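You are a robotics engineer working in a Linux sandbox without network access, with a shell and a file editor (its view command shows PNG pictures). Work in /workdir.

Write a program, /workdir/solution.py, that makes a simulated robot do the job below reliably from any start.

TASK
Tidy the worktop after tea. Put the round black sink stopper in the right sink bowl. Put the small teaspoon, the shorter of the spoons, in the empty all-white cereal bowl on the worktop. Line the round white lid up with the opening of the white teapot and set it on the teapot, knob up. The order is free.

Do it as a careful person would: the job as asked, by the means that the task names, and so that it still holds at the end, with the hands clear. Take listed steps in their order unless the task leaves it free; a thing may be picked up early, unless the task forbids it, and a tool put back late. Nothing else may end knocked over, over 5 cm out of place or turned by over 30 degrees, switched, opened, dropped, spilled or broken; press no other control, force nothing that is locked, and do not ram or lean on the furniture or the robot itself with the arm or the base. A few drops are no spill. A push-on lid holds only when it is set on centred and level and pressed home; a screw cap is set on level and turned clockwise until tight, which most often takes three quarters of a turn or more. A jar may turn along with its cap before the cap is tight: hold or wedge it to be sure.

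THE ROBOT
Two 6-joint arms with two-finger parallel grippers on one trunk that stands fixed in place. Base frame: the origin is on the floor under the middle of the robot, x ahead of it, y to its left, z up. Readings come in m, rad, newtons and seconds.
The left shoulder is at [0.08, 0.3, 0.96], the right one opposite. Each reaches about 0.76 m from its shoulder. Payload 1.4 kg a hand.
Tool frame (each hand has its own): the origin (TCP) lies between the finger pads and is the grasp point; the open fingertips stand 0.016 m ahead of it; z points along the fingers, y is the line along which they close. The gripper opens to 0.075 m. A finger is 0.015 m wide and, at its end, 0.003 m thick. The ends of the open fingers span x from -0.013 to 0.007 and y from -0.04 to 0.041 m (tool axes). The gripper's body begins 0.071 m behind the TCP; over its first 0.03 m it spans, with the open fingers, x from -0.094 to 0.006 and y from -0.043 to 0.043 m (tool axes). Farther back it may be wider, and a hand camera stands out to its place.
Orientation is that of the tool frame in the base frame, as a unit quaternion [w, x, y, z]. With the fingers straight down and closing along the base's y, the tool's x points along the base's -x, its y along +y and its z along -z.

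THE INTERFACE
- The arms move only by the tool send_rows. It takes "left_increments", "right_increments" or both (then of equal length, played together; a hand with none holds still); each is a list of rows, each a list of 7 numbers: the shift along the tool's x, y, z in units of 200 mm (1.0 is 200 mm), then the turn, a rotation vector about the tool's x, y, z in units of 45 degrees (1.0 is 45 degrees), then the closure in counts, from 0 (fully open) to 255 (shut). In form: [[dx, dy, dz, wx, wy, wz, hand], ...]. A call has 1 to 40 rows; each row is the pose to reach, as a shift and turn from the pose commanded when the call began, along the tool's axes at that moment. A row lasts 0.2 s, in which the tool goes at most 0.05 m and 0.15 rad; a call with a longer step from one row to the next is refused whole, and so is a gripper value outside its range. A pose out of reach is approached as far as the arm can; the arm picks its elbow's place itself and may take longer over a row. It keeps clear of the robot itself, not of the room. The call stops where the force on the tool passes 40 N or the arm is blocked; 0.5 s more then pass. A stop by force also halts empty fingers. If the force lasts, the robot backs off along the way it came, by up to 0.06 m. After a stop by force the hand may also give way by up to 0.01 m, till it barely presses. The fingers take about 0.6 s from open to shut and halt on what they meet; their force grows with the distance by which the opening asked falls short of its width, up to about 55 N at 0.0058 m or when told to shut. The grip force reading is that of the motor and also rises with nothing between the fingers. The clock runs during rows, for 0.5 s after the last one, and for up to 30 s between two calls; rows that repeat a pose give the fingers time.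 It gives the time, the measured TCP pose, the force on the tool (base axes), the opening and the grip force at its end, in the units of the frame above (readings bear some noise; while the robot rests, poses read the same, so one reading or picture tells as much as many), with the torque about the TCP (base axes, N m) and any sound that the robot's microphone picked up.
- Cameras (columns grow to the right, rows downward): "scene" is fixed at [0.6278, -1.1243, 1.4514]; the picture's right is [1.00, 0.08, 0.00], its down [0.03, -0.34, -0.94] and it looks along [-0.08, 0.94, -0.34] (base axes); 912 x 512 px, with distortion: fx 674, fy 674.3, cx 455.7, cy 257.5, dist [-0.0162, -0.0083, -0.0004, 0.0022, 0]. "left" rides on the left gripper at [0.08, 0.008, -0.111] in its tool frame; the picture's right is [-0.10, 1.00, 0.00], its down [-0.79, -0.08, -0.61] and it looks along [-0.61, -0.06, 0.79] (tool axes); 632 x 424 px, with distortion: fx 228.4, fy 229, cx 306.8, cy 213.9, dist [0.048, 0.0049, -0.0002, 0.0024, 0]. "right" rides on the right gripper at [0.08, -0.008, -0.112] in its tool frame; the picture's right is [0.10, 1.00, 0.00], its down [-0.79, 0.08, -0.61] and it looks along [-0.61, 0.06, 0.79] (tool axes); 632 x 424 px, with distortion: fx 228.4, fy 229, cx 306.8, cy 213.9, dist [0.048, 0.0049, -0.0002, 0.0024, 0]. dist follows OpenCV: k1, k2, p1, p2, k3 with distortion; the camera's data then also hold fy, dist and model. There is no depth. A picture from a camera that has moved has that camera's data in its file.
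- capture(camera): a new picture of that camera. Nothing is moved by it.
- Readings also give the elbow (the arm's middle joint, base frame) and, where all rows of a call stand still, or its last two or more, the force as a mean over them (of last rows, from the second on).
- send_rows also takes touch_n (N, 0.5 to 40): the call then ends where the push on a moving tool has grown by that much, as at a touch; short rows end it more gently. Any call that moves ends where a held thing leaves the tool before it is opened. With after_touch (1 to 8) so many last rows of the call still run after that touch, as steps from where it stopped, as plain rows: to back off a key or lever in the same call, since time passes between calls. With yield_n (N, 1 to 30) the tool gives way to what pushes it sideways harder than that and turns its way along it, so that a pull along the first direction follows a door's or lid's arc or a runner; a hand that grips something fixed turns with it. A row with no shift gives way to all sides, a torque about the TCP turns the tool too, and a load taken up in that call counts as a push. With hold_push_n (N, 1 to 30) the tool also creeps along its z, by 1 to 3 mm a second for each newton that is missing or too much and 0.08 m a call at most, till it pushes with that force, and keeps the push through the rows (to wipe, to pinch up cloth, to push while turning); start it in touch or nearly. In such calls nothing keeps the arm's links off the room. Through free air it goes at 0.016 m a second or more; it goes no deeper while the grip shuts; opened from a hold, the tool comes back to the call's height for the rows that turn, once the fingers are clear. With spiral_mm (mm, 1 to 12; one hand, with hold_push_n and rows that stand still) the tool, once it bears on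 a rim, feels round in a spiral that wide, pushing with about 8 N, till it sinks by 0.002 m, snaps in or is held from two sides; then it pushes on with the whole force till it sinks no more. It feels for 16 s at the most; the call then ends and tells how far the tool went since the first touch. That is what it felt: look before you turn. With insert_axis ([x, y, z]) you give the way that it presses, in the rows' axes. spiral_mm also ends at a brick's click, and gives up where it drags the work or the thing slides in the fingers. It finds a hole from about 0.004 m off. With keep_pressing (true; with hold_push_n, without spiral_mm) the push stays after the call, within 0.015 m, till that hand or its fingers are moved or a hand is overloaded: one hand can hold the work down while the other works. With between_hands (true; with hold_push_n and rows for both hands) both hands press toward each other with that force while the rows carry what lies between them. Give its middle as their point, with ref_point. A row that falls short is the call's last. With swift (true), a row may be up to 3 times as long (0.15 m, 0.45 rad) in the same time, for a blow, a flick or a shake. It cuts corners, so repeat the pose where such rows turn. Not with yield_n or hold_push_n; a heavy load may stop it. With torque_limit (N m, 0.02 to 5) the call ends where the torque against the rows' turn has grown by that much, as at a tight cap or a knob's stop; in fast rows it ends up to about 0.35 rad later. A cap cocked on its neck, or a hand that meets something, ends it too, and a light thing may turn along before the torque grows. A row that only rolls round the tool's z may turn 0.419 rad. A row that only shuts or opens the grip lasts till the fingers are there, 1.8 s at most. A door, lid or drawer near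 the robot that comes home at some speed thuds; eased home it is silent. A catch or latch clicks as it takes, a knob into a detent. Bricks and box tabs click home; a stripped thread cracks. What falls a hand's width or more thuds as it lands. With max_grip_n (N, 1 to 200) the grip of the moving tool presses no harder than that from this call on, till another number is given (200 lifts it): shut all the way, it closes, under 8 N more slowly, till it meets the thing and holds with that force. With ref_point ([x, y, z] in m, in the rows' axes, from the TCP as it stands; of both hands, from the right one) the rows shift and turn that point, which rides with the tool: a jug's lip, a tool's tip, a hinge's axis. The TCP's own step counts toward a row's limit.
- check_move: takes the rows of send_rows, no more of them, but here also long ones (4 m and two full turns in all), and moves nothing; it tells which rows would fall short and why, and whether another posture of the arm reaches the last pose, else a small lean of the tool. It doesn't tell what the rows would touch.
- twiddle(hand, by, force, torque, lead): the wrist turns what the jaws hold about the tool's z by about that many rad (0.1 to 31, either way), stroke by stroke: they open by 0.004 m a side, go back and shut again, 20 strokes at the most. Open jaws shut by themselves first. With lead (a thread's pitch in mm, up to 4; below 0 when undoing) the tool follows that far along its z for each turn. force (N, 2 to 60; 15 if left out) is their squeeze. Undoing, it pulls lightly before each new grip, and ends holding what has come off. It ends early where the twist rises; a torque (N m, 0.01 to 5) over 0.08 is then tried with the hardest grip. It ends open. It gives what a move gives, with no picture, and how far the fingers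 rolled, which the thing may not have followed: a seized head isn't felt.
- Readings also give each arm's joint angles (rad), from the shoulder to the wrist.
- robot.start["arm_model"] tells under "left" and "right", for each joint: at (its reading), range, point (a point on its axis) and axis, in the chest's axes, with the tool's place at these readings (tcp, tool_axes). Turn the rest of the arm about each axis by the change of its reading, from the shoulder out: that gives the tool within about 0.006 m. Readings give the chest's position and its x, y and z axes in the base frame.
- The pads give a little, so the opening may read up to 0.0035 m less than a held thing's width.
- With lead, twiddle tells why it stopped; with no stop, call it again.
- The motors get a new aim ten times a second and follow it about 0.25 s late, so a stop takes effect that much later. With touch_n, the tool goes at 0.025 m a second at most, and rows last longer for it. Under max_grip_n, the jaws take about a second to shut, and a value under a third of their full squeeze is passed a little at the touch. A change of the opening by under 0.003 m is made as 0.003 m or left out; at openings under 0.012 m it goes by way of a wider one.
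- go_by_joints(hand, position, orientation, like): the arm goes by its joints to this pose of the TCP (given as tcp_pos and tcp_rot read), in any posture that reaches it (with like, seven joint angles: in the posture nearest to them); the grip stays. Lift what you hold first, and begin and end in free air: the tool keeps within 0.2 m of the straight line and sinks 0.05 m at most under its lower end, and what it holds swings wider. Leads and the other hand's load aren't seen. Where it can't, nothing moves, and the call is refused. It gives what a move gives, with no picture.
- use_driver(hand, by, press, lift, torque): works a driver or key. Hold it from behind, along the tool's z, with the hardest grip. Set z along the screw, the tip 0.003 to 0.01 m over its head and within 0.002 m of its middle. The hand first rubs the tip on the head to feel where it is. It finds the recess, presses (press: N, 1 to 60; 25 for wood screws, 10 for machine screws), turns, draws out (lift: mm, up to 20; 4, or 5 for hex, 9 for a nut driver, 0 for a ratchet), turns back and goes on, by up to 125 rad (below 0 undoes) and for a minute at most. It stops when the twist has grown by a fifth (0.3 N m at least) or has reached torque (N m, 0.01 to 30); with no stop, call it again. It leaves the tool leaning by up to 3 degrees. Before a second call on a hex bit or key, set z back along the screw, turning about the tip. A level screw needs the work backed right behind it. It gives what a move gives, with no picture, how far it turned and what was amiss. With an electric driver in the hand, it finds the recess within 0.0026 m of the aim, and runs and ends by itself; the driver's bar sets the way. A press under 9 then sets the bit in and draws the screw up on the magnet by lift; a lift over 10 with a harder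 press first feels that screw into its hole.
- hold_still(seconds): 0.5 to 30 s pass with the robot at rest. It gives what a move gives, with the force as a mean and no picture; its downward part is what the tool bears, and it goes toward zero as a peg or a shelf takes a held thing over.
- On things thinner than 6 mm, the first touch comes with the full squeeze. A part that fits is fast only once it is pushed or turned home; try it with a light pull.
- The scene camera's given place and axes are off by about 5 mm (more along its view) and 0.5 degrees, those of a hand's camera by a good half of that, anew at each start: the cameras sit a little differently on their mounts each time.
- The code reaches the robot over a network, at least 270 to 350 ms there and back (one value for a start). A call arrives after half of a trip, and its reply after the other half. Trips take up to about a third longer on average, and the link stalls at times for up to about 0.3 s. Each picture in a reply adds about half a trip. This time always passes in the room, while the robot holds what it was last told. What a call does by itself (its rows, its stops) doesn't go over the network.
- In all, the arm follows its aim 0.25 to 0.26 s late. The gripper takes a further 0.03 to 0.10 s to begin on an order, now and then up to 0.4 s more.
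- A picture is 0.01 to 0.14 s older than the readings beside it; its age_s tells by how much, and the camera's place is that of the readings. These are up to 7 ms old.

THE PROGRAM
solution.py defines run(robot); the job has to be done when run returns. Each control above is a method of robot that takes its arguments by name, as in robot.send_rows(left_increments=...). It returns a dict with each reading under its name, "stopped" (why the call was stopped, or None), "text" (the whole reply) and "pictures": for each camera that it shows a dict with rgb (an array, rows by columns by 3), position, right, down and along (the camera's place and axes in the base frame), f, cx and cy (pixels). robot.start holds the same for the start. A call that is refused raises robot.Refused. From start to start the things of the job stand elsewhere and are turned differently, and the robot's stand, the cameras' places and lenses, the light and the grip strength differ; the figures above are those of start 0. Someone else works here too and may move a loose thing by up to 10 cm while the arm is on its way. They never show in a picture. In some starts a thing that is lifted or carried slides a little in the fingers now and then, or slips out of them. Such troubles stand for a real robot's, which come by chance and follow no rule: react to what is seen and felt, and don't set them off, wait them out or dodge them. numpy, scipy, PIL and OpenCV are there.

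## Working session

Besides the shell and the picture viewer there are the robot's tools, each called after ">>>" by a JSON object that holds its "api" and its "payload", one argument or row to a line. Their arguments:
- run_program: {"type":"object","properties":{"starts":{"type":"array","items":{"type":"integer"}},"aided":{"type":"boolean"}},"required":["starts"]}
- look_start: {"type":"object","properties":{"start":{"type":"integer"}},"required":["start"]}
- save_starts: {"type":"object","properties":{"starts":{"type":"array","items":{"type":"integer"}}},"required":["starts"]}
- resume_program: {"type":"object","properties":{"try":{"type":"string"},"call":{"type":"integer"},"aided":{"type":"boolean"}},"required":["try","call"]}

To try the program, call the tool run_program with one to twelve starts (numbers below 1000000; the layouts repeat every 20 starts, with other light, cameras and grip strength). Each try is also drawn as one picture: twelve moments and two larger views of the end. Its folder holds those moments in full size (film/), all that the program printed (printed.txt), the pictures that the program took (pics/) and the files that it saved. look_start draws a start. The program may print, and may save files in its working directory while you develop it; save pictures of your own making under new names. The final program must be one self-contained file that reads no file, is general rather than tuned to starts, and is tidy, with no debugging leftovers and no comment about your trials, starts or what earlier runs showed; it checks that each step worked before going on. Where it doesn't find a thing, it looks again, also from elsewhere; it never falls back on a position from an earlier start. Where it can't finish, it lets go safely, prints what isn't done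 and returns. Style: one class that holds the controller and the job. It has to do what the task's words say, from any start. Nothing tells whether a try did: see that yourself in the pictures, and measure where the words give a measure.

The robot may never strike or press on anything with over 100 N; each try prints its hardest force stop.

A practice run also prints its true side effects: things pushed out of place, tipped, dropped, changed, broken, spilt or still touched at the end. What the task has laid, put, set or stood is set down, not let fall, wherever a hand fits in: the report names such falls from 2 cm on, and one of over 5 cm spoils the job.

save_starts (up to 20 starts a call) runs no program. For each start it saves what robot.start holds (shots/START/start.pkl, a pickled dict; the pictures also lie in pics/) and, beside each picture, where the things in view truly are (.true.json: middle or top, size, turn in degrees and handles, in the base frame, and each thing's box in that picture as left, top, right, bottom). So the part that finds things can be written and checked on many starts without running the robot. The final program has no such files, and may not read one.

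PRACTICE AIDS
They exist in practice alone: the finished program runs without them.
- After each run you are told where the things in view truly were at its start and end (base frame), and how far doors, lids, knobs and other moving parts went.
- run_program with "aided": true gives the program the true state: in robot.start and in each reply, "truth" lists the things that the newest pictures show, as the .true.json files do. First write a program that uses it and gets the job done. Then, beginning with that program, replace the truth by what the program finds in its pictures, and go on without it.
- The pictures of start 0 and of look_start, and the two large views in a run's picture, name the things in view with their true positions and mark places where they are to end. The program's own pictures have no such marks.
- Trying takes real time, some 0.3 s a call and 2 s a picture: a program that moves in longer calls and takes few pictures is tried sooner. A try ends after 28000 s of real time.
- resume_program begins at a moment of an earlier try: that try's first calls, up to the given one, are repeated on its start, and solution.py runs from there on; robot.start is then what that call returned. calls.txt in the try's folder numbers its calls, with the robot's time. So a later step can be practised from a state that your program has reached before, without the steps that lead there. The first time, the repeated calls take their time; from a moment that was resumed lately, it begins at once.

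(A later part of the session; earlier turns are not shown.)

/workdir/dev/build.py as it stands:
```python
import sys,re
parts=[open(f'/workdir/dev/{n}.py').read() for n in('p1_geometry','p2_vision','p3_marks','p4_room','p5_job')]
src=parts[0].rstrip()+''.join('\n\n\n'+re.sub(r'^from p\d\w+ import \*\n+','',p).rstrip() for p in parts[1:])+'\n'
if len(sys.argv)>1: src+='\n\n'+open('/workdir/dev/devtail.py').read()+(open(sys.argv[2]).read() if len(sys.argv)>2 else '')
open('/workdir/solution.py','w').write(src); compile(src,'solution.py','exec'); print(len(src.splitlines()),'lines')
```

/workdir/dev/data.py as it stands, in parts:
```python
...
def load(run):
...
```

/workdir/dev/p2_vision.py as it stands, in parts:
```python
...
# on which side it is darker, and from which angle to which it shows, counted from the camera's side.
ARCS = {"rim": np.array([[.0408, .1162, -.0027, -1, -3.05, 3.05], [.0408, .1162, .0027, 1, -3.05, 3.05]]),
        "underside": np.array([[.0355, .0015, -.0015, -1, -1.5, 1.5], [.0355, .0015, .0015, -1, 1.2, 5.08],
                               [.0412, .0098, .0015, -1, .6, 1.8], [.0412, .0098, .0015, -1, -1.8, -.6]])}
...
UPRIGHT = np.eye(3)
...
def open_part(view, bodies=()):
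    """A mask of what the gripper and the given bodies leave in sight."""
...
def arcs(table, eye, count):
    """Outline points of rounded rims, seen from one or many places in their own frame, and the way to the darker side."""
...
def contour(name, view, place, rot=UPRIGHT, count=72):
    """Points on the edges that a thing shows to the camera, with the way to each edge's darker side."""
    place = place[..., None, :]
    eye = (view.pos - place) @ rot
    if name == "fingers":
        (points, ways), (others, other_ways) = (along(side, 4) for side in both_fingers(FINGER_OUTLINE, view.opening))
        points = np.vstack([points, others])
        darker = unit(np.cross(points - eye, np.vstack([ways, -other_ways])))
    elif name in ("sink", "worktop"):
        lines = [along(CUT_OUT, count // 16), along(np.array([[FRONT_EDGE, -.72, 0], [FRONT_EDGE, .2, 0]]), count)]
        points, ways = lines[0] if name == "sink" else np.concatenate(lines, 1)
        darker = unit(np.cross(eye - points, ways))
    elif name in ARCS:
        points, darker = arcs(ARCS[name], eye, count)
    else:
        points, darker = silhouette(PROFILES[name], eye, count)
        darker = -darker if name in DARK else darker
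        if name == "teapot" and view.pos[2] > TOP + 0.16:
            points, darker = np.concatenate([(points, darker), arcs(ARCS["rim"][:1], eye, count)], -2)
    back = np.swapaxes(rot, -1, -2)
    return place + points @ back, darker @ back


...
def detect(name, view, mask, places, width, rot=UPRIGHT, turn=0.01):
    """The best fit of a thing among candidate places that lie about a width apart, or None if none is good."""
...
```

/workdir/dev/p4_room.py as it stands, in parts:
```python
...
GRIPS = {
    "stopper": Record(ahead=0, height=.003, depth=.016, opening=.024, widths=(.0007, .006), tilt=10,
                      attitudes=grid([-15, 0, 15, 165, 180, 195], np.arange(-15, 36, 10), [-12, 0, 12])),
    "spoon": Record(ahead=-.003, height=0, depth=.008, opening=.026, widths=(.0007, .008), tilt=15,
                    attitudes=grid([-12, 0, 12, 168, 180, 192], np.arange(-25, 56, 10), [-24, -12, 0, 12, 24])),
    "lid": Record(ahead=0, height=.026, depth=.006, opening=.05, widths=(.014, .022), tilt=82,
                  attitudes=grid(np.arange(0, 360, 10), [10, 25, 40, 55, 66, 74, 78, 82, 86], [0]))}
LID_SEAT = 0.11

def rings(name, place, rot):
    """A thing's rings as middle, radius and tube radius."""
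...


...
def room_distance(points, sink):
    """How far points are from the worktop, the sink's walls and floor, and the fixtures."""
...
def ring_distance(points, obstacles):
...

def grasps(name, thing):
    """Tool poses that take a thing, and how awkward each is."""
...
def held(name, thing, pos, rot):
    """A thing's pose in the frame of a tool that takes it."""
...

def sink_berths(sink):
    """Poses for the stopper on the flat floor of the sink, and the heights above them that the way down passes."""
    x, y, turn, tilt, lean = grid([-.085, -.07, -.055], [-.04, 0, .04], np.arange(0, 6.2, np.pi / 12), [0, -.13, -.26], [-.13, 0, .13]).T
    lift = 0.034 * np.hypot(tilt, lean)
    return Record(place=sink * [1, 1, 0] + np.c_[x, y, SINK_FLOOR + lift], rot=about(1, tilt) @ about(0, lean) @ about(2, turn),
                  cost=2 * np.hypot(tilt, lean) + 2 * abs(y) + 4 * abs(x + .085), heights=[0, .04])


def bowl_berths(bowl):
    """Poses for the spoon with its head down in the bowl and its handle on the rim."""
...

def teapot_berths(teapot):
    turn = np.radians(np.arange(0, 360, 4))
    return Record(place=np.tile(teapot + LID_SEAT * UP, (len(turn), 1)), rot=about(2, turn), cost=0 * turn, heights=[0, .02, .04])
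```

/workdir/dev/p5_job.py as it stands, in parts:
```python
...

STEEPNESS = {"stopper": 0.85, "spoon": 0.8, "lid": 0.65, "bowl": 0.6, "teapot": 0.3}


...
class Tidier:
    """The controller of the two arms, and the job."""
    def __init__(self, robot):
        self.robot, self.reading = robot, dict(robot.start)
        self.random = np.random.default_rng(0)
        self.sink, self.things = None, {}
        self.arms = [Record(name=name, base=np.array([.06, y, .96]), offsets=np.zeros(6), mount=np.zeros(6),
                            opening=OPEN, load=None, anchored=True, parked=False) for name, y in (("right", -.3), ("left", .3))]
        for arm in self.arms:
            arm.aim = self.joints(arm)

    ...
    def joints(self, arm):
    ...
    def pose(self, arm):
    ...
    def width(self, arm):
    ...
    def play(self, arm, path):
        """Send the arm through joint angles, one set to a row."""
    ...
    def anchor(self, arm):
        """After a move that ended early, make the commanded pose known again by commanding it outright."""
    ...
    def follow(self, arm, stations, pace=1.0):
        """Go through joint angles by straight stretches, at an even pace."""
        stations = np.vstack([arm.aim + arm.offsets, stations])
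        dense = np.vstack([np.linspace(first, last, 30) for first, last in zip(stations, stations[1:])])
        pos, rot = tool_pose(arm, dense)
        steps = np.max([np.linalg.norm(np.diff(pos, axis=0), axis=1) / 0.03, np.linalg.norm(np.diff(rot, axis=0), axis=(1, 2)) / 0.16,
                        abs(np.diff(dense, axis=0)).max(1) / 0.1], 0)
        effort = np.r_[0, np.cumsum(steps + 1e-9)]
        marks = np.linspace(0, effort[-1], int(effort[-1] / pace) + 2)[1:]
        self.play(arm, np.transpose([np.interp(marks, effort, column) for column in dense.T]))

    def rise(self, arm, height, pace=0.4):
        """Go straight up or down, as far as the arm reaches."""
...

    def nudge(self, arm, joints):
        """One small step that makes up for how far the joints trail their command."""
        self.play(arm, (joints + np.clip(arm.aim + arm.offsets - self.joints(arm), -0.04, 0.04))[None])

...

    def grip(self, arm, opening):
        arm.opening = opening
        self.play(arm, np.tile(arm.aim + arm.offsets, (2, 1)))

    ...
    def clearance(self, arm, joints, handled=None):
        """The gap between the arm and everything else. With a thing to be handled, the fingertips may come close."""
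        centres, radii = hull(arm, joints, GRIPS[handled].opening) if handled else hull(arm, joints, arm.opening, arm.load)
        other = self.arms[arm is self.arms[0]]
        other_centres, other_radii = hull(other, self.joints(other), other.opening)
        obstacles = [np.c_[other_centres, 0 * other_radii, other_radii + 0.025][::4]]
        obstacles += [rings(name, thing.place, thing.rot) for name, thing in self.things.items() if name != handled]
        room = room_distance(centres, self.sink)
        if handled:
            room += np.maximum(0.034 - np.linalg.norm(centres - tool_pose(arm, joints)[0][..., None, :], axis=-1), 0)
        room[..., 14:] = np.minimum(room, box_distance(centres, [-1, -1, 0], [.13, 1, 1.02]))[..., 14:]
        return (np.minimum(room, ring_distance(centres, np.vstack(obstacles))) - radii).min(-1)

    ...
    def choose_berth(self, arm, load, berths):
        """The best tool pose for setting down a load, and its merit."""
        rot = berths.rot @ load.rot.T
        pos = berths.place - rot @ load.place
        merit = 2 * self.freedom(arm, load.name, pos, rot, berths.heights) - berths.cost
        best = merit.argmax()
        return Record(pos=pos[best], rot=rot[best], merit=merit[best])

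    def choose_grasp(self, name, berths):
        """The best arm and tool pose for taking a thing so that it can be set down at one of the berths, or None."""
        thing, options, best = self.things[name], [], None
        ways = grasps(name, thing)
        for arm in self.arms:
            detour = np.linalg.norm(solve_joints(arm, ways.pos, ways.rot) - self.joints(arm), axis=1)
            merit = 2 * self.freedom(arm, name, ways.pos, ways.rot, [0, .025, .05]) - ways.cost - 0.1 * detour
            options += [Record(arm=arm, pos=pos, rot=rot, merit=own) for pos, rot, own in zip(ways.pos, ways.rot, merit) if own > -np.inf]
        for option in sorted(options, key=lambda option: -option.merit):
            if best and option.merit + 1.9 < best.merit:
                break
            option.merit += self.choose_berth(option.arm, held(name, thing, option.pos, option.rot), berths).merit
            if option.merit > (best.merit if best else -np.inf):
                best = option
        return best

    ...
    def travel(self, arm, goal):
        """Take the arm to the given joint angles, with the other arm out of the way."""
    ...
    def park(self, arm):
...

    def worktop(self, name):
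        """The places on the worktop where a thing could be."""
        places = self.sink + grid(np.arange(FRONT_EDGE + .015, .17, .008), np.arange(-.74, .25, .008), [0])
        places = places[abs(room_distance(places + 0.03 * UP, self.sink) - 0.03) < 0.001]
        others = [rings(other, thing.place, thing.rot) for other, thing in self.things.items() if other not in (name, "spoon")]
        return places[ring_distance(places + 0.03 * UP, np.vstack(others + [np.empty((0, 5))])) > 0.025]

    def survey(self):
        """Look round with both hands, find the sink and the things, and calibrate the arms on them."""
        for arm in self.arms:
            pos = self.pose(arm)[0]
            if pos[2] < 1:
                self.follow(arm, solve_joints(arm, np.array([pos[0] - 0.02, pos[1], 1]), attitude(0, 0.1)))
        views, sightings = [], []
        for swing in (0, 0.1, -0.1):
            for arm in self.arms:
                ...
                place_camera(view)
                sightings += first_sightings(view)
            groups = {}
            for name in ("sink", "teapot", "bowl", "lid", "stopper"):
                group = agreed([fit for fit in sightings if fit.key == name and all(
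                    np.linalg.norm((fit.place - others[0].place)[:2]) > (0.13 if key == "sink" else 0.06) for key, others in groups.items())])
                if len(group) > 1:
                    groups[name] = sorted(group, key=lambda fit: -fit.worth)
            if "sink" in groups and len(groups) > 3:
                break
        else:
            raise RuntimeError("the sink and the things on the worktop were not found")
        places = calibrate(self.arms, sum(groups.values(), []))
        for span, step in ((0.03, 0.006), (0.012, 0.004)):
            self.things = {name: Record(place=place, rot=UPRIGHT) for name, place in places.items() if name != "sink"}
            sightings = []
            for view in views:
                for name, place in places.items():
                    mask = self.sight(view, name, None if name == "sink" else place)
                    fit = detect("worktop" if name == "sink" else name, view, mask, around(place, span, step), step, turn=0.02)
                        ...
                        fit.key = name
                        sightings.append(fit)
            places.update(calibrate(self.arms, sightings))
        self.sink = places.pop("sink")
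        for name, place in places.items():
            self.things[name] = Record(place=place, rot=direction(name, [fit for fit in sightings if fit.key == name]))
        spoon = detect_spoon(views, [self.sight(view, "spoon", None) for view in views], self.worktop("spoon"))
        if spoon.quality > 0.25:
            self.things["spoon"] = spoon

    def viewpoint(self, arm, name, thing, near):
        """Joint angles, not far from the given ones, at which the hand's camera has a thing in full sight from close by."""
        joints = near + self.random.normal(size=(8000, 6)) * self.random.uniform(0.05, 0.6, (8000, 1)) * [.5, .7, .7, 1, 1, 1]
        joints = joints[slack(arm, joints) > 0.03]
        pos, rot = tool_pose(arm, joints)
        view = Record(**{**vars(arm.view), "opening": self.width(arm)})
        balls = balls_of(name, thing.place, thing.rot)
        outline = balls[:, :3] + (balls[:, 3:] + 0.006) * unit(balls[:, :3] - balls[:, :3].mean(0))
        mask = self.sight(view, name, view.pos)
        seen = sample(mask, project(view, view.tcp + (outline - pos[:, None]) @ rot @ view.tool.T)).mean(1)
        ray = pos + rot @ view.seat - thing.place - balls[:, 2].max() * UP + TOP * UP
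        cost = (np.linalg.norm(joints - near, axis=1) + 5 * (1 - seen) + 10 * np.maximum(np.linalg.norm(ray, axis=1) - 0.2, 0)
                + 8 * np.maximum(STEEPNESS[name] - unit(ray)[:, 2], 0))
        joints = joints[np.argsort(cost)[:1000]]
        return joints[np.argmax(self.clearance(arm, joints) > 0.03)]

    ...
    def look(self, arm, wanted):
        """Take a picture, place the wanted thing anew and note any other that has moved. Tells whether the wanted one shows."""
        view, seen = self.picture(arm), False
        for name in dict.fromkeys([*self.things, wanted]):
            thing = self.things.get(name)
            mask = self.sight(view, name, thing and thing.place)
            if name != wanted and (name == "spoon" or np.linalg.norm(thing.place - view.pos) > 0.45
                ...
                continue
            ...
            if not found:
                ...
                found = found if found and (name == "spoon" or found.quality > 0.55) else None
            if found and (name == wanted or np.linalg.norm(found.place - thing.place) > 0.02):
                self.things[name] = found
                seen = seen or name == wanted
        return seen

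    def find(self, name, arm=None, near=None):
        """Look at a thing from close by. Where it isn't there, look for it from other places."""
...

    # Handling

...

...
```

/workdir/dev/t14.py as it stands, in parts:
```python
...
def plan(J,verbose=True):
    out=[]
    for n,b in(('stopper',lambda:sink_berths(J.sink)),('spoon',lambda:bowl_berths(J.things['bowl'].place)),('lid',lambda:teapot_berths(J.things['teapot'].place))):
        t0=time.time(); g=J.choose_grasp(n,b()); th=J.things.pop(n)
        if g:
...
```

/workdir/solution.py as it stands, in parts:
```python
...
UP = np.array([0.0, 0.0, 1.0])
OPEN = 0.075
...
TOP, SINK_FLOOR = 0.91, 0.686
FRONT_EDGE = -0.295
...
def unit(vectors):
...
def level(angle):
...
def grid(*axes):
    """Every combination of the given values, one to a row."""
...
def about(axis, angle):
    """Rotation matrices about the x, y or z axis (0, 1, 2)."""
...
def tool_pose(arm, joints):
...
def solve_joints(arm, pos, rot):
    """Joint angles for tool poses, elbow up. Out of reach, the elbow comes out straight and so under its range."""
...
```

View /workdir/dev/m.png

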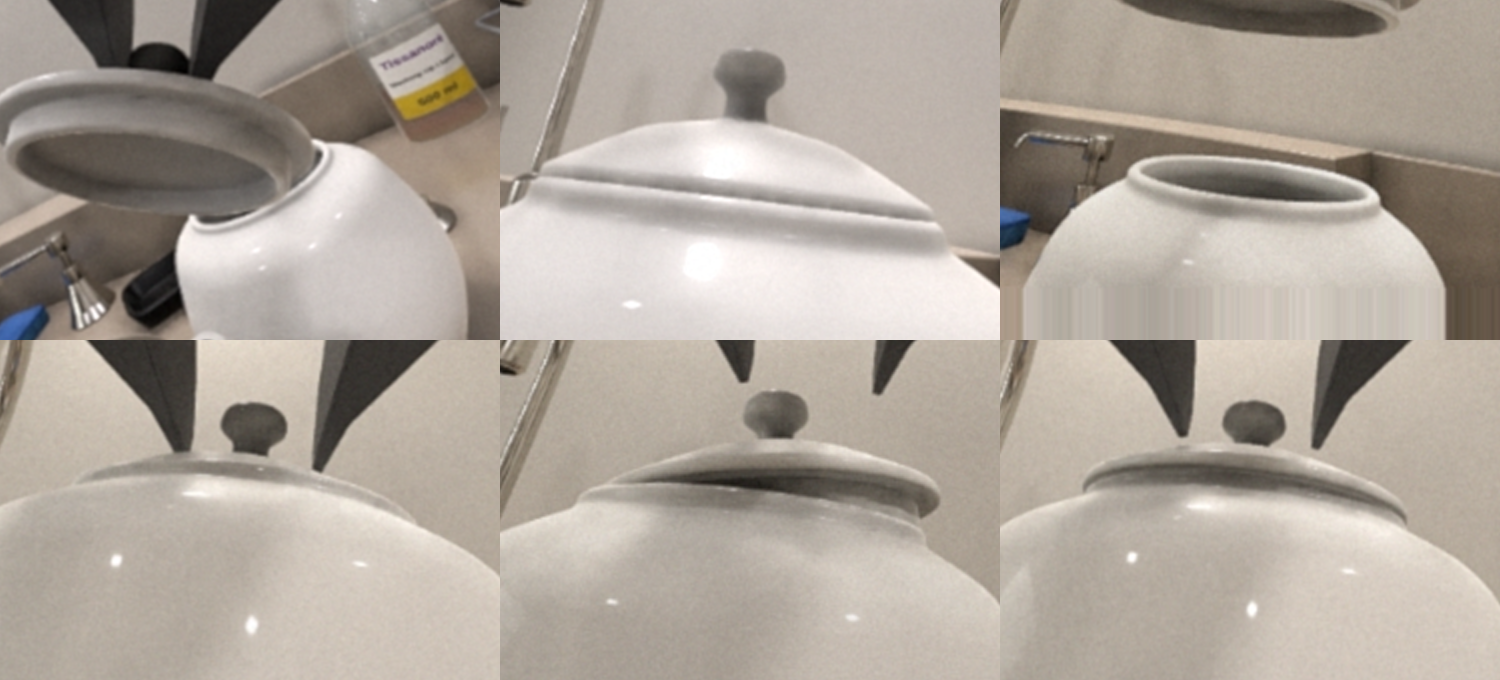

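```bash
cd /workdir/dev; cp p5_job.py old_p5.py; python - <<'E'
import re
s=open('p5_job.py').read()
def sub(a,b,cnt=1):
    global s
    assert a in s,a
    s=s.replace(a,b,cnt)
def between(a,b,new):
    global s
    i=s.index(a); j=s.index(b,i); s=s[:i]+new+s[j:]
sub('''STEEPNESS = {"stopper": 0.85, "spoon": 0.8, "lid": 0.65, "bowl": 0.6, "teapot": 0.3}
''','''# How far each joint at least trails its command while it turns.
FRICTION = np.array([0, .01, .006, .006, 0, 0])
# The sine of the angle from above at which each thing is best looked at.
STEEPNESS = {"stopper": 0.85, "spoon": 0.8, "lid": 0.65, "bowl": 0.6, "teapot": 0.3}
''')
sub('self.sink, self.things = None, {}','self.sink, self.things, self.placed = None, {}, {}')
sub('''        marks = np.linspace(0, effort[-1], int(effort[-1] / pace) + 2)[1:]
''','''        marks = np.r_[np.linspace(0, effort[-1], int(effort[-1] / pace) + 2)[1:], effort[-1], effort[-1]]
''')
between('    def nudge(','    def grip(','''    def nudge(self, arm, goal):
        """One slow small step that makes up for how far the joints trail their command."""
        now, aim = self.joints(arm), arm.aim + arm.offsets
        lag, way = np.clip(aim - now, -0.05, 0.05), np.sign(goal - now) * (abs(goal - now) > 0.004)
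        lag += way * np.maximum(FRICTION - way * lag, 0)
        self.play(arm, aim + np.outer([.15, .5, .85, 1, 1], goal + lag - aim))

    def lower(self, arm, pos, rot):
        """Creep straight down to a pose, stopping early on what is in the way. Gives the height that is left."""
        left, stalls = self.pose(arm)[0][2] - pos[2], 0
        for _ in range(40):
            if left < 0.001 or stalls == 3:
                break
            step = min(left, 0.0025 + left / 12)
            self.nudge(arm, solve_joints(arm, pos + (left - step) * UP, rot))
            before, left = left, self.pose(arm)[0][2] - pos[2]
            stalls = stalls + 1 if before - left < 0.25 * step else 0
        return left

''')
sub('''for name, thing in self.things.items() if name != handled]
        room''','''for name, thing in {**self.things, **self.placed}.items() if name != handled]
        room''')
sub('''        room[..., 14:] = np''','''        elif arm.load:
            room[..., -1] = np.minimum(room[..., -1], centres[..., -1, 0] - self.sink[0] - FRONT_EDGE + 0.03)
        room[..., 14:] = np''')
sub('''    def choose_grasp(self, name, berths):''','''    def choose_grasp(self, name, thing, berths):''')
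sub('''        thing, options, best = self.things[name], [], None
        ways = grasps(name, thing)
''','''        ways, options, best = grasps(name, thing), [], None
''')
sub('return Record(pos=pos[best], rot=rot[best], merit=merit[best])','return Record(pos=pos[best], rot=rot[best], merit=merit[best], height=berths.heights[-1])')
sub('Record(arm=arm, pos=pos, rot=rot, merit=own) for','Record(arm=arm, pos=pos, rot=rot, merit=own, height=HOVER)\n                        for')
sub('ways.rot, [0, .025, .05])','ways.rot, [0, HOVER / 2, HOVER])')
sub('''# How far each joint''','''HOVER = 0.045
# How far each joint''')
between('    def worktop(','    def survey(','''    def worktop(self, name, gap=0.025):
        """The places on the worktop where a thing could be, with a gap between its middle and the other things."""
        places = self.sink + grid(np.arange(FRONT_EDGE + .015, .17, .008), np.arange(-.74, .25, .008), [0])
        places = places[abs(room_distance(places + 0.03 * UP, self.sink) - 0.03) < 0.001]
        others = [rings(other, thing.place, thing.rot) for other, thing in self.things.items() if other not in (name, "spoon")]
        return places[ring_distance(places + 0.03 * UP, np.vstack(others + [np.empty((0, 5))])) > gap]

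''')
sub('''            if "sink" in groups and len(groups) > 3:
                break
        else:
            raise''','''            if len(groups) == 5:
                break
        if "sink" not in groups or len(groups) < 3:
            raise''')
sub('''            self.things["spoon"] = spoon
''','''            self.things["spoon"] = spoon
''')
sub('''- thing.place - balls[:, 2].max() * UP + TOP * UP''','''- np.r_[thing.place[:2], balls[:, 2].max()]''')
sub('''            if found and (name == wanted or np.linalg.norm(found.place - thing.place) > 0.02):
                self.things[name] = found
''','''            if found and (name == wanted or np.linalg.norm(found.place - thing.place) > 0.02):
                if thing and unit(view.pos - found.place)[2] < 0.8 and name == "teapot":
                    found.rot = thing.rot
                self.things[name] = found
''')
s=s[:s.index('    # Handling')]+'''    def known(self, name):
        """A thing's pose, after looking for it if need be."""
        if name not in self.things:
            self.find(name)
        return self.things[name]

    # Handling

    def holding(self, arm, name):
        low, high = GRIPS[name].widths
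        return low < self.width(arm) < high

    def carried(self, arm):
        """The pose of the load in the room."""
        pos, rot = self.pose(arm)
        return Record(place=pos + rot @ arm.load.place, rot=rot @ arm.load.rot)

    def hover(self, arm, stop):
        self.travel(arm, solve_joints(arm, stop.pos + stop.height * UP, stop.rot))

    def reach_for(self, name, berths):
        """Bring a hand over a thing, going by fresh pictures. Gives the grasp."""
        for _ in range(5):
            planned = self.choose_grasp(name, self.known(name), berths)
            if planned:
                self.find(name, planned.arm, solve_joints(planned.arm, planned.pos + 0.06 * UP, planned.rot))
            else:
                self.find(name)
            thing = self.things[name]
            grasp = self.choose_grasp(name, thing, berths)
            if not grasp:
                raise RuntimeError(f"the {name} is out of reach")
            if planned and grasp.arm is planned.arm:
                self.grip(grasp.arm, GRIPS[name].opening)
                self.hover(grasp.arm, grasp)
                if name == "lid" or not self.look(grasp.arm, name):
                    return grasp
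                if np.linalg.norm(self.things[name].place - thing.place) < 0.012:
                    grasp.pos = grasp.pos + self.things[name].place - thing.place
                    return grasp
        raise RuntimeError(f"the {name} does not keep its place")

    def take(self, name, berths):
        """Pick a thing up so that it can be set down at one of the berths. Gives the arm that holds it."""
        grasp = self.reach_for(name, berths)
        arm = grasp.arm
        if self.lower(arm, grasp.pos, grasp.rot) > 0.008:
            raise RuntimeError(f"the fingers met something above the {name}")
        self.grip(arm, 0)
        if not self.holding(arm, name):
            self.grip(arm, GRIPS[name].opening)
            raise RuntimeError(f"the fingers missed the {name}")
        arm.load = held(name, self.things.pop(name), *self.pose(arm))
        arm.load.place[1], arm.load.origin = 0, grasp
        self.rise(arm, HOVER, 0.25)
        if not self.holding(arm, name):
            raise RuntimeError(f"the {name} slipped out of the fingers")
        return arm

    def berth(self, arm, berths):
        berth = self.choose_berth(arm, arm.load, berths)
        if berth.merit == -np.inf:
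            raise RuntimeError(f"the place for the {arm.load.name} is out of reach")
        return berth

    def let_go(self, arm, height):
        """Open the fingers and draw the hand straight up. Gives the pose in which the load was left."""
        thing, name, arm.load = self.carried(arm), arm.load.name, None
        self.grip(arm, GRIPS[name].opening)
        self.rise(arm, height)
        self.grip(arm, OPEN)
        return thing

    def put(self, arm, berth):
        """Lower the load until it is borne, and let go of it. Gives its pose there."""
        self.hover(arm, berth)
        self.lower(arm, berth.pos - 0.008 * UP, berth.rot)
        return self.let_go(arm, berth.height)

    def put_aside(self, arm, berth):
        """Set the load down on the worktop, to be taken again."""
        name, thing = arm.load.name, self.put(arm, berth)
        self.things[name] = flat(thing)

    def recover(self):
        """After a mishap: note where a lost load fell, draw the hands up, and put back what they still hold."""
        for arm in self.arms:
            if not arm.anchored:
                self.anchor(arm)
            if arm.load and not self.holding(arm, arm.load.name):
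                self.things[arm.load.name], arm.load = flat(self.carried(arm)), None
                self.grip(arm, 0.02)
            if not arm.parked and self.pose(arm)[0][2] < TOP + 0.2:
                self.rise(arm, HOVER)
            if arm.load:
                self.put_aside(arm, arm.load.origin)
            elif arm.opening < OPEN:
                self.grip(arm, OPEN)

    def aim_at(self, arm, name, berths_of):
        """With the load in hand, look at the thing that is to take it. Gives the berth."""
        berth = self.berth(arm, berths_of(self.things[name].place))
        self.find(name, arm, solve_joints(arm, berth.pos + (berth.height + 0.03) * UP, berth.rot))
        return self.berth(arm, berths_of(self.things[name].place))

    def inspect(self, arm, name, thing):
        """A picture of a thing from close by."""
        self.travel(arm, self.viewpoint(arm, name, thing, self.joints(arm)))
        return self.picture(arm)

    # The job

    def stow_stopper(self):
        berths = sink_berths(self.sink)
        arm = self.take("stopper", berths)
        self.picture(arm)
        stopper = self.put(arm, self.berth(arm, berths))
        self.picture(arm)
        self.inspect(arm, "stopper", stopper)

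    def stow_spoon(self):
        arm = self.take("spoon", bowl_berths(self.known("bowl").place))
        self.picture(arm)
        spoon = self.put(arm, self.aim_at(arm, "bowl", bowl_berths))
        self.picture(arm)
        self.inspect(arm, "spoon", spoon)

    def bring_lid_nearer(self, berths):
        """Set the lid down by the front edge, where the hand can take it as flat as the reach to the teapot needs."""
        places = self.worktop("lid", 0.08)
        places = places[abs(places[:, 0] - self.sink[0] - FRONT_EDGE - 0.055) < 0.004][::4]
        for place in sorted(places, key=lambda place: np.linalg.norm(place - self.things["lid"].place)):
            if self.choose_grasp("lid", Record(place=place, rot=UPRIGHT), berths):
                arm = self.take("lid", level_berths(place))
                return self.put_aside(arm, self.berth(arm, level_berths(place)))
        raise RuntimeError("the teapot is out of reach")

    def measure_lid(self, arm, view):
        """Note how the lid sits in the fingers, going by its underside."""
        lid, steps = self.carried(arm), np.arange(-0.012, 0.0121, 0.002)
        fit = detect("underside", view, open_part(view), lid.place + grid(steps, steps, steps), 0.002, lid.rot, 0.1)
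        if fit:
            vars(arm.load).update(vars(held("lid", fit, view.tcp, view.tool)))
        return fit

    def line_up(self, arm):
        """Look at the teapot's rim and the lid from just above the rim. Gives the berth that brings them together."""
        berth = self.aim_at(arm, "teapot", teapot_berths)
        self.travel(arm, solve_joints(arm, berth.pos + 0.055 * UP - 0.03 * berth.rot[:, 2], berth.rot @ about(1, 0.15)))
        view, teapot = self.picture(arm), self.things["teapot"]
        self.measure_lid(arm, view)
        return self.berth(arm, teapot_berths(teapot.place))

    def fit_lid(self):
        berths = teapot_berths(self.known("teapot").place)
        if not self.choose_grasp("lid", self.known("lid"), berths):
            self.bring_lid_nearer(berths)
        arm = self.take("lid", berths)
        for _ in range(3):
            berth = self.line_up(arm)
            self.hover(arm, berth)
            self.picture(arm)
            if self.lower(arm, berth.pos - 0.003 * UP, berth.rot) < 0.007:
                break
            self.picture(arm)
            self.rise(arm, berth.height)
        else:
            raise RuntimeError("the lid does not go into the teapot's opening")
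        self.picture(arm)
        self.placed["lid"] = self.let_go(arm, berth.height)
        self.picture(arm)
        self.travel(arm, solve_joints(arm, berth.pos + 0.055 * UP - 0.05 * berth.rot[:, 2], berth.rot @ about(1, 0.15)))
        self.picture(arm)

    def attempt(self, step):
        """Do a step, and tell whether it worked."""
        try:
            step()
        except (RuntimeError, self.robot.Refused) as trouble:
            print(f"{step.__name__.replace('_', ' ')}: {trouble}")
            return False
        return True

    def withdraw(self):
        for arm in self.arms:
            self.park(arm)

    def run(self):
        left = {"the stopper is not in the sink": self.stow_stopper, "the teaspoon is not in the bowl": self.stow_spoon,
                "the lid is not on the teapot": self.fit_lid}
        if self.attempt(self.survey):
            for _ in range(3):
                for task, step in list(left.items()):
                    if self.attempt(step):
                        del left[task]
                    else:
                        self.attempt(self.recover)
            self.attempt(self.withdraw)
        print(f"Not done: {'; '.join(left)}." if left else "Done.")


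def run(robot):
    Tidier(robot).run()
'''
open('p5_job.py','w').write(s)
s=open('p4_room.py').read()
sub('LID_SEAT = 0.11','LID_SEAT = 0.109')
s=s[:s.index('def teapot_berths')]+'''def level_berths(place):
    """Poses for a round thing that is to stand level at a place."""
    turn = np.radians(np.arange(0, 360, 4))
    return Record(place=np.tile(place, (len(turn), 1)), rot=about(2, turn), cost=0 * turn, heights=[0, .02, .04])


def teapot_berths(teapot):
    return level_berths(teapot + LID_SEAT * UP)
'''
sub('''def sink_berths''','''def flat(thing):
    """The pose in which a thing comes to lie on the worktop below its present one."""
    return Record(place=np.r_[thing.place[:2], TOP], rot=about(2, np.arctan2(thing.rot[1, 0], thing.rot[0, 0])))


def sink_berths''')
open('p4_room.py','w').write(s)
s=open('p2_vision.py').read()
between('ARCS = {','DARK =','''ARCS = {"rim": np.array([[.0408, .1162, -.0027, -1, -1.5, 1.5], [.0408, .1162, .0027, 1, 1.2, 5.08]]),
        "mouth": np.array([[.0408, .1162, -.0027, -1, -3.05, 3.05]]),
        "underside": np.array([[.035, .0015, -.0015, -1, -1.5, 1.5], [.035, .0015, .0015, -1, 1.2, 5.08],
                               [.0412, .008, .0015, -1, .6, 1.8], [.0412, .008, .0015, -1, -1.8, -.6]])}
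''')
sub('arcs(ARCS["rim"][:1], eye','arcs(ARCS["mouth"], eye')
open('p2_vision.py','w').write(s)
E
cat > devtail.py <<'E'
import pickle, time, traceback, copy, sys
np.set_printoptions(suppress=True, precision=3, linewidth=200)
NM={'stopper':'sink stopper','lid':'teapot lid','bowl':'cereal bowl','teapot':'teapot','spoon':'teaspoon','sink':'right sink bowl'}
TR=[]
def tr(*a): TR.append(' '.join(map(str,a)))
def callers(): return '/'.join(f.name for f in traceback.extract_stack() if f.name in vars(Tidier) and f.name not in('run','picture','attempt'))
class Spy:
    def __init__(s,r): s.r=r; s.start=r.start; s.Refused=r.Refused; s.n=0; s.pic=None; s.truth={}; s.calls=[]; s.last=None
    def __getattr__(s,k):
        def f(**a):
            o=getattr(s.r,k)(**a); s.n+=1
            if k=='capture': s.pic=o['pictures'][a['camera']]; s.last=o.get('truth')
            for t in (o.get('truth') or []) if k=='capture' else []:
                if 'centre' in t and t['name'] in NM.values():
                    old=s.truth.get(t['name']); s.truth[t['name']]=t
                    if old and np.linalg.norm(np.subtract(old['centre'],t['centre']))>.004 and not any(a.load and NM[a.load.name]==t['name'] for a in s.J.arms): tr(f'   [{s.n}] TRUTH',t['name'],old['centre'],'->',t['centre'],t['yaw'],t['tilt'])
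            s.calls.append((k,callers(),{x:y for x,y in o.items() if x not in('pictures','text','arm_model','truth')}))
            if o.get('stopped') or any('reach' in x for x in o): tr(f'   [{s.n}] STOP',callers(),o['stopped'],[(x,o[x]) for x in o if 'reach' in x])
            for x in o:
                if 'sound' in x or 'hear' in x: tr(f'   [{s.n}] SOUND',callers(),x,o[x])
            return o
        return f
def mm(v): return str((np.array(v)*1e3).round(1).tolist()).replace(' ','')
class Dev(Tidier):
    log=[]
    def say(s,*a): tr(f'[{s.robot.n}]',*a)
    def picture(s,arm):
        v=super().picture(arm)
        s.log.append(dict(cam=arm.name,pic=s.robot.pic,tag=callers(),n=s.robot.n,truth=s.robot.last,state={k:x for k,x in s.reading.items() if k not in('pictures','text','truth','arm_model')},
            offsets=arm.offsets.copy(),mount=arm.mount.copy(),things=copy.deepcopy(s.things),placed=copy.deepcopy(s.placed),load=arm.load and Record(name=arm.load.name,place=arm.load.place.copy(),rot=arm.load.rot.copy()),sink=s.sink))
        return v
    def err(s,n):
        t=s.robot.truth.get(NM[n]); e=s.things[n]
        if not t: return f'{n} {e.place}'
        p=np.r_[t['centre'][:2],t['centre'][2]-t['size'][2]/2]+(.0044*level(np.radians(t['yaw'])) if n=='teapot' else 0)
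        y=np.degrees(np.arctan2(e.rot[1,0],e.rot[0,0]))-t['yaw']-90*(n=='stopper'); m=360 if n=='spoon' else 180
        return f'{n} e{((e.place-p)*1e3).round().astype(int).tolist()}'.replace(', ',',')+(f' yaw{(y+m/2)%m-m/2:.0f}' if n in('spoon','stopper','teapot') else '')
    def survey(s):
        super().survey(); s.say('survey',len(s.log),s.sink[:2],' | '.join(map(s.err,s.things)))
    def look(s,arm,w):
        r=super().look(arm,w); s.say('look',f'#{len(s.log)-1}',arm.name[0],*((s.err(w),f'q{getattr(s.things[w],"quality",0):.2f} d{np.linalg.norm(s.things[w].place-arm.view.pos):.2f}') if r else (w,'MISSED'))); return r
    def lower(s,arm,pos,rot):
        n=s.robot.n; r=super().lower(arm,pos,rot); s.say('lower',s.robot.n-n,mm(s.pose(arm)[0]-pos),'push',((tool_pose(arm,arm.aim+arm.offsets)[0]-s.pose(arm)[0])*1e3).round().astype(int),'F',np.round(s.reading[arm.name+'_contact_force']).astype(int)); return r
    def grip(s,arm,o):
        super().grip(arm,o)
        if o==0: s.say('grip',s.width(arm))
    def measure_lid(s,arm,view):
        a=arm.load.place; f=super().measure_lid(arm,view); s.say('lid in hand',f'#{len(s.log)-1}',*((f'q{f.quality:.2f}',mm(arm.load.place-a)) if f else ('MISSED',))); return f
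    def attempt(s,step):
        import io,contextlib
        b=io.StringIO()
        with contextlib.redirect_stdout(b): r=super().attempt(step)
        if b.getvalue(): s.say('FAIL',b.getvalue().strip()); print(b.getvalue().strip())
        return r
def run(robot):
    J=Dev(Spy(robot)); J.robot.J=J; t0=time.process_time()
    try: J.run()
    except Exception: traceback.print_exc(file=sys.stdout)
    J.say('end',J.reading['clock'],'cpu',round(time.process_time()-t0),'pics',len(J.log)); pickle.dump(J.log,open('log.pkl','wb')); pickle.dump(J.robot.calls,open('calls.pkl','wb')); open('trace.txt','w').write('\n'.join(TR)+'\n')
E
sed -i 's/J.choose_grasp(n,b())/J.choose_grasp(n,J.things[n],b())/' t14.py; python build.py dev; python -m pyflakes ../solution.py 2>/dev/null | head
```

```text
1183 lines
```

>>> {"api": "run_program", "payload": {
  "starts": [0,1,6,12],
  "aided": true
}}

```text
start 0: the program ran to its end; ended at 327 s after 154 calls; force stops 0; side effects: none; picture: runs/015_start0/film.png
truly, at the start (base frame, m): sink stopper middle [0.427, 0.199, 0.918], turned 68.0 degrees; teaspoon middle [0.532, -0.207, 0.917], turned -73.0 degrees; cereal bowl middle [0.7, -0.18, 0.944], turned -90.0 degrees; teapot lid middle [0.436, -0.019, 0.93], turned -46.0 degrees; teapot middle [0.696, -0.01, 0.969], turned 0.0 degrees; dishwasher program dial middle [0.39, -0.221, 0.777], turned to 0.0 degrees (shut 0.0, open 240.0); dishwasher power button middle [0.399, -0.163, 0.771], slid to -0.0 (shut 0.0, open 0.002); dishwasher start button middle [0.399, -0.499, 0.771], slid to -0.0 (shut 0.0, open 0.002); dirty mug middle [0.53, -0.518, 0.957], turned -90.0 degrees; right sink cupboard door middle [0.411, 0.219, 0.495], turned to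 0.0 degrees (shut 0.0, open 100.0); dirty mug middle [0.51, -0.668, 0.957], turned -90.0 degrees; dirty fork middle [0.672, -0.49, 0.921], turned -86.0 degrees; dishwasher door middle [0.436, -0.261, 0.467], turned to -0.0 degrees (shut 0.0, open 88.0)
truly, at the end (base frame, m): sink stopper middle [0.616, 0.274, 0.694], turned 170.0 degrees; right sink bowl top [0.675, 0.277, 0.686], turned -90.0 degrees; teaspoon middle [0.728, -0.167, 0.959], turned -159.0 degrees; cereal bowl middle [0.7, -0.18, 0.944], turned -90.0 degrees; teapot lid middle [0.703, -0.011, 1.039], turned -13.0 degrees; teapot middle [0.697, -0.01, 0.969], turned 0.0 degrees; dirty mug middle [0.53, -0.518, 0.957], turned -90.0 degrees; dishwasher start button middle [0.399, -0.499, 0.771], slid to -0.0 (shut 0.0, open 0.002); dishwasher program dial middle [0.39, -0.221, 0.777], turned to 0.0 degrees (shut 0.0, open 240.0); dishwasher power button middle [0.399, -0.163, 0.771], slid to -0.0 (shut 0.0, open 0.002); dirty mug middle [0.51, -0.668, 0.957], turned -90.0 degrees
truly, parts that move: dishwasher program dial turns from 0 (shut) to 240 (open) degrees: 0 at the start, 0 to 0 on the way, 0 at the end; dishwasher power button slides from 0 (shut) to 2 (open) mm: -0 at the start, -0 to -0 on the way, -0 at the end; dishwasher start button slides from 0 (shut) to 2 (open) mm: -0 at the start, -0 to -0 on the way, -0 at the end; right sink cupboard door turns from 0 (shut) to 100 (open) degrees: 0 at the start, 0 to 0 on the way, 0 at the end; dishwasher door turns from 0 (shut) to 88 (open) degrees: -0 at the start, -0 to -0 on the way, -0 at the end; tap spout turns from -50 (shut) to 50 (open) degrees: 50 at the start, 50 to 50 on the way, 50 at the end; soap pump slides from 0 (shut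) to 14 (open) mm: -0 at the start, -0 to -0 on the way, -0 at the end; soap pump collar turns from 0 (shut) to 70 (open) degrees: 0 at the start, 0 to 0 on the way, 0 at the end
Done.

start 1: the program ran to its end; ended at 322 s after 151 calls; force stops 0; side effects: none; picture: runs/015_start1/film.png
truly, at the start (base frame, m): sink stopper middle [0.387, 0.188, 0.918], turned 49.0 degrees; teaspoon middle [0.398, -0.267, 0.917], turned 45.0 degrees; cereal bowl middle [0.583, -0.292, 0.944], turned -44.0 degrees; teapot lid middle [0.417, -0.08, 0.93], turned 56.0 degrees; teapot middle [0.646, -0.06, 0.969], turned 0.0 degrees; dirty mug middle [0.48, -0.568, 0.957], turned -90.0 degrees; dishwasher start button middle [0.349, -0.549, 0.771], slid to -0.0 (shut 0.0, open 0.002); dishwasher program dial middle [0.34, -0.271, 0.777], turned to 0.0 degrees (shut 0.0, open 240.0); dirty mug middle [0.46, -0.718, 0.957], turned -90.0 degrees; dishwasher power button middle [0.349, -0.213, 0.771], slid to -0.0 (shut 0.0, open 0.002)
truly, at the end (base frame, m): sink stopper middle [0.54, 0.227, 0.694], turned 6.0 degrees; right sink bowl top [0.625, 0.227, 0.686], turned -90.0 degrees; teaspoon middle [0.554, -0.29, 0.957], turned -3.0 degrees; cereal bowl middle [0.583, -0.292, 0.944], turned -44.0 degrees; teapot lid middle [0.652, -0.061, 1.039], turned 41.0 degrees; teapot middle [0.646, -0.06, 0.969], turned 0.0 degrees; dirty mug middle [0.48, -0.568, 0.957], turned -90.0 degrees; dishwasher program dial middle [0.34, -0.271, 0.777], turned to 0.0 degrees (shut 0.0, open 240.0); dishwasher power button middle [0.349, -0.213, 0.771], slid to -0.0 (shut 0.0, open 0.002); dishwasher start button middle [0.349, -0.549, 0.771], slid to -0.0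 (shut 0.0, open 0.002); dirty mug middle [0.46, -0.718, 0.957], turned -90.0 degrees; dirty fork middle [0.622, -0.54, 0.921], turned -86.0 degrees
truly, parts that move: dishwasher start button slides from 0 (shut) to 2 (open) mm: -0 at the start, -0 to -0 on the way, -0 at the end; dishwasher program dial turns from 0 (shut) to 240 (open) degrees: 0 at the start, 0 to 0 on the way, 0 at the end; dishwasher power button slides from 0 (shut) to 2 (open) mm: -0 at the start, -0 to -0 on the way, -0 at the end; disposer button slides from 0 (shut) to 6 (open) mm: -0 at the start, -0 to -0 on the way, -0 at the end; tap spout turns from -50 (shut) to 50 (open) degrees: 50 at the start, 50 to 50 on the way, 50 at the end; soap pump slides from 0 (shut) to 14 (open) mm: -0 at the start, -0 to -0 on the way, -0 at the end; tap lever turns from 0 (shut) to 30 (open) degrees: 0 at the start, 0 to 0 on the way, 0 at the end; soap pump collar turns from 0 (shut) to 70 (open) degrees: 0 at the start, 0 to 0 on the way, 0 at the end
Done.

start 6: the program ran to its end; ended at 353 s after 158 calls; force stops 0; side effects: none; picture: runs/015_start6/film.png
truly, at the start (base frame, m): sink stopper middle [0.479, 0.287, 0.918], turned 57.0 degrees; teaspoon middle [0.472, -0.263, 0.917], turned -74.0 degrees; cereal bowl middle [0.689, -0.246, 0.944], turned 85.0 degrees; teapot lid middle [0.526, 0.014, 0.93], turned 163.0 degrees; teapot middle [0.739, -0.027, 0.969], turned -12.0 degrees; dishwasher program dial middle [0.44, -0.271, 0.777], turned to 0.0 degrees (shut 0.0, open 240.0); dishwasher power button middle [0.449, -0.213, 0.771], slid to -0.0 (shut 0.0, open 0.002); dishwasher start button middle [0.449, -0.549, 0.771], slid to -0.0 (shut 0.0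, open 0.002); dirty mug middle [0.58, -0.568, 0.957], turned -90.0 degrees; right sink cupboard door middle [0.461, 0.169, 0.495], turned to 0.0 degrees (shut 0.0, open 100.0)
truly, at the end (base frame, m): sink stopper middle [0.651, 0.28, 0.694], turned -167.0 degrees; right sink bowl top [0.725, 0.227, 0.686], turned -90.0 degrees; teaspoon middle [0.729, -0.228, 0.963], turned -151.0 degrees; cereal bowl middle [0.689, -0.246, 0.944], turned 85.0 degrees; teapot lid middle [0.526, 0.014, 0.93], turned 163.0 degrees; teapot middle [0.739, -0.027, 0.969], turned -12.0 degrees; dishwasher program dial middle [0.44, -0.271, 0.777], turned to 0.0 degrees (shut 0.0, open 240.0); dishwasher power button middle [0.449, -0.213, 0.771], slid to -0.0 (shut 0.0, open 0.002); dirty mug middle [0.58, -0.568, 0.957], turned -90.0 degrees; dishwasher start button middle [0.449, -0.549, 0.771], slid to -0.0 (shut 0.0, open 0.002)
truly, parts that move: dishwasher program dial turns from 0 (shut) to 240 (open) degrees: 0 at the start, 0 to 0 on the way, 0 at the end; dishwasher power button slides from 0 (shut) to 2 (open) mm: -0 at the start, -0 to -0 on the way, -0 at the end; dishwasher start button slides from 0 (shut) to 2 (open) mm: -0 at the start, -0 to -0 on the way, -0 at the end; right sink cupboard door turns from 0 (shut) to 100 (open) degrees: 0 at the start, 0 to 0 on the way, 0 at the end; disposer button slides from 0 (shut) to 6 (open) mm: -0 at the start, -0 to -0 on the way, -0 at the end; tap lever turns from 0 (shut) to 30 (open) degrees: 0 at the start, 0 to 0 on the way, 0 at the end; tap heat knob turns from 0 (shut) to 60 (open) degrees: 0 at the start, 0 to 0 on the way, 0 at the end; soap pump slides from 0 (shut) to 14 (open) mm: -0 at the start, -0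 to -0 on the way, -0 at the end
stow stopper: the place for the stopper is out of reach
fit lid: the teapot is out of reach
fit lid: the teapot is out of reach
fit lid: the teapot is out of reach
Not done: the lid is not on the teapot.

start 12: the program ran to its end; ended at 370 s after 177 calls; force stops 0; side effects: none; picture: runs/015_start12/film.png
truly, at the start (base frame, m): sink stopper middle [0.394, 0.309, 0.918], turned 5.0 degrees; right sink bowl top [0.625, 0.327, 0.686], turned -90.0 degrees; teaspoon middle [0.365, -0.156, 0.917], turned -121.0 degrees; cereal bowl middle [0.602, -0.216, 0.944], turned -171.0 degrees; teapot lid middle [0.403, 0.096, 0.93], turned 45.0 degrees; teapot middle [0.646, 0.04, 0.969], turned 0.0 degrees; dirty mug middle [0.48, -0.468, 0.957], turned -90.0 degrees; dirty mug middle [0.46, -0.618, 0.957], turned -90.0 degrees; dishwasher start button middle [0.349, -0.449, 0.771], slid to -0.0 (shut 0.0, open 0.002); dishwasher program dial middle [0.34, -0.171, 0.777], turned to 0.0 degrees (shut 0.0, open 240.0); dirty fork middle [0.622, -0.44, 0.921], turned -86.0 degrees; dirty spoon middle [0.668, -0.445, 0.919], turned -95.0 degrees; dishwasher power button middle [0.349, -0.113, 0.771], slid to -0.0 (shut 0.0, open 0.002)
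truly, at the end (base frame, m): sink stopper middle [0.54, 0.326, 0.694], turned 3.0 degrees; right sink bowl top [0.625, 0.327, 0.686], turned -90.0 degrees; teaspoon middle [0.633, -0.223, 0.958], turned 165.0 degrees; cereal bowl middle [0.602, -0.216, 0.944], turned -170.0 degrees; teapot lid middle [0.651, 0.043, 1.039], turned 77.0 degrees; teapot middle [0.646, 0.04, 0.969], turned 0.0 degrees; dirty mug middle [0.48, -0.468, 0.957], turned -90.0 degrees; dishwasher start button middle [0.349, -0.449, 0.771], slid to -0.0 (shut 0.0, open 0.002); dirty mug middle [0.46, -0.618, 0.957], turned -90.0 degrees; dishwasher program dial middle [0.34, -0.171, 0.777], turned to 0.0 degrees (shut 0.0, open 240.0); dishwasher power button middle [0.349, -0.113, 0.771], slid to -0.0 (shut 0.0, open 0.002); dirty fork middle [0.622, -0.44, 0.921], turned -86.0 degrees; dirty spoon middle [0.668, -0.445, 0.919], turned -95.0 degrees
truly, parts that move: dishwasher start button slides from 0 (shut) to 2 (open) mm: -0 at the start, -0 to -0 on the way, -0 at the end; dishwasher program dial turns from 0 (shut) to 240 (open) degrees: 0 at the start, 0 to 0 on the way, 0 at the end; dishwasher power button slides from 0 (shut) to 2 (open) mm: -0 at the start, -0 to -0 on the way, -0 at the end; disposer button slides from 0 (shut) to 6 (open) mm: -0 at the start, -0 to -0 on the way, -0 at the end; tap spout turns from -50 (shut) to 50 (open) degrees: 50 at the start, 50 to 50 on the way, 50 at the end; soap pump slides from 0 (shut) to 14 (open) mm: -0 at the start, -0 to -0 on the way, -0 at the end; soap pump collar turns from 0 (shut) to 70 (open) degrees: 0 at the start, 0 to 0 on the way, 0 at the end; tap heat knob turns from 0 (shut) to 60 (open) degrees: 0 at the start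, 0 to 0 on the way, 0 at the end
Done.
```

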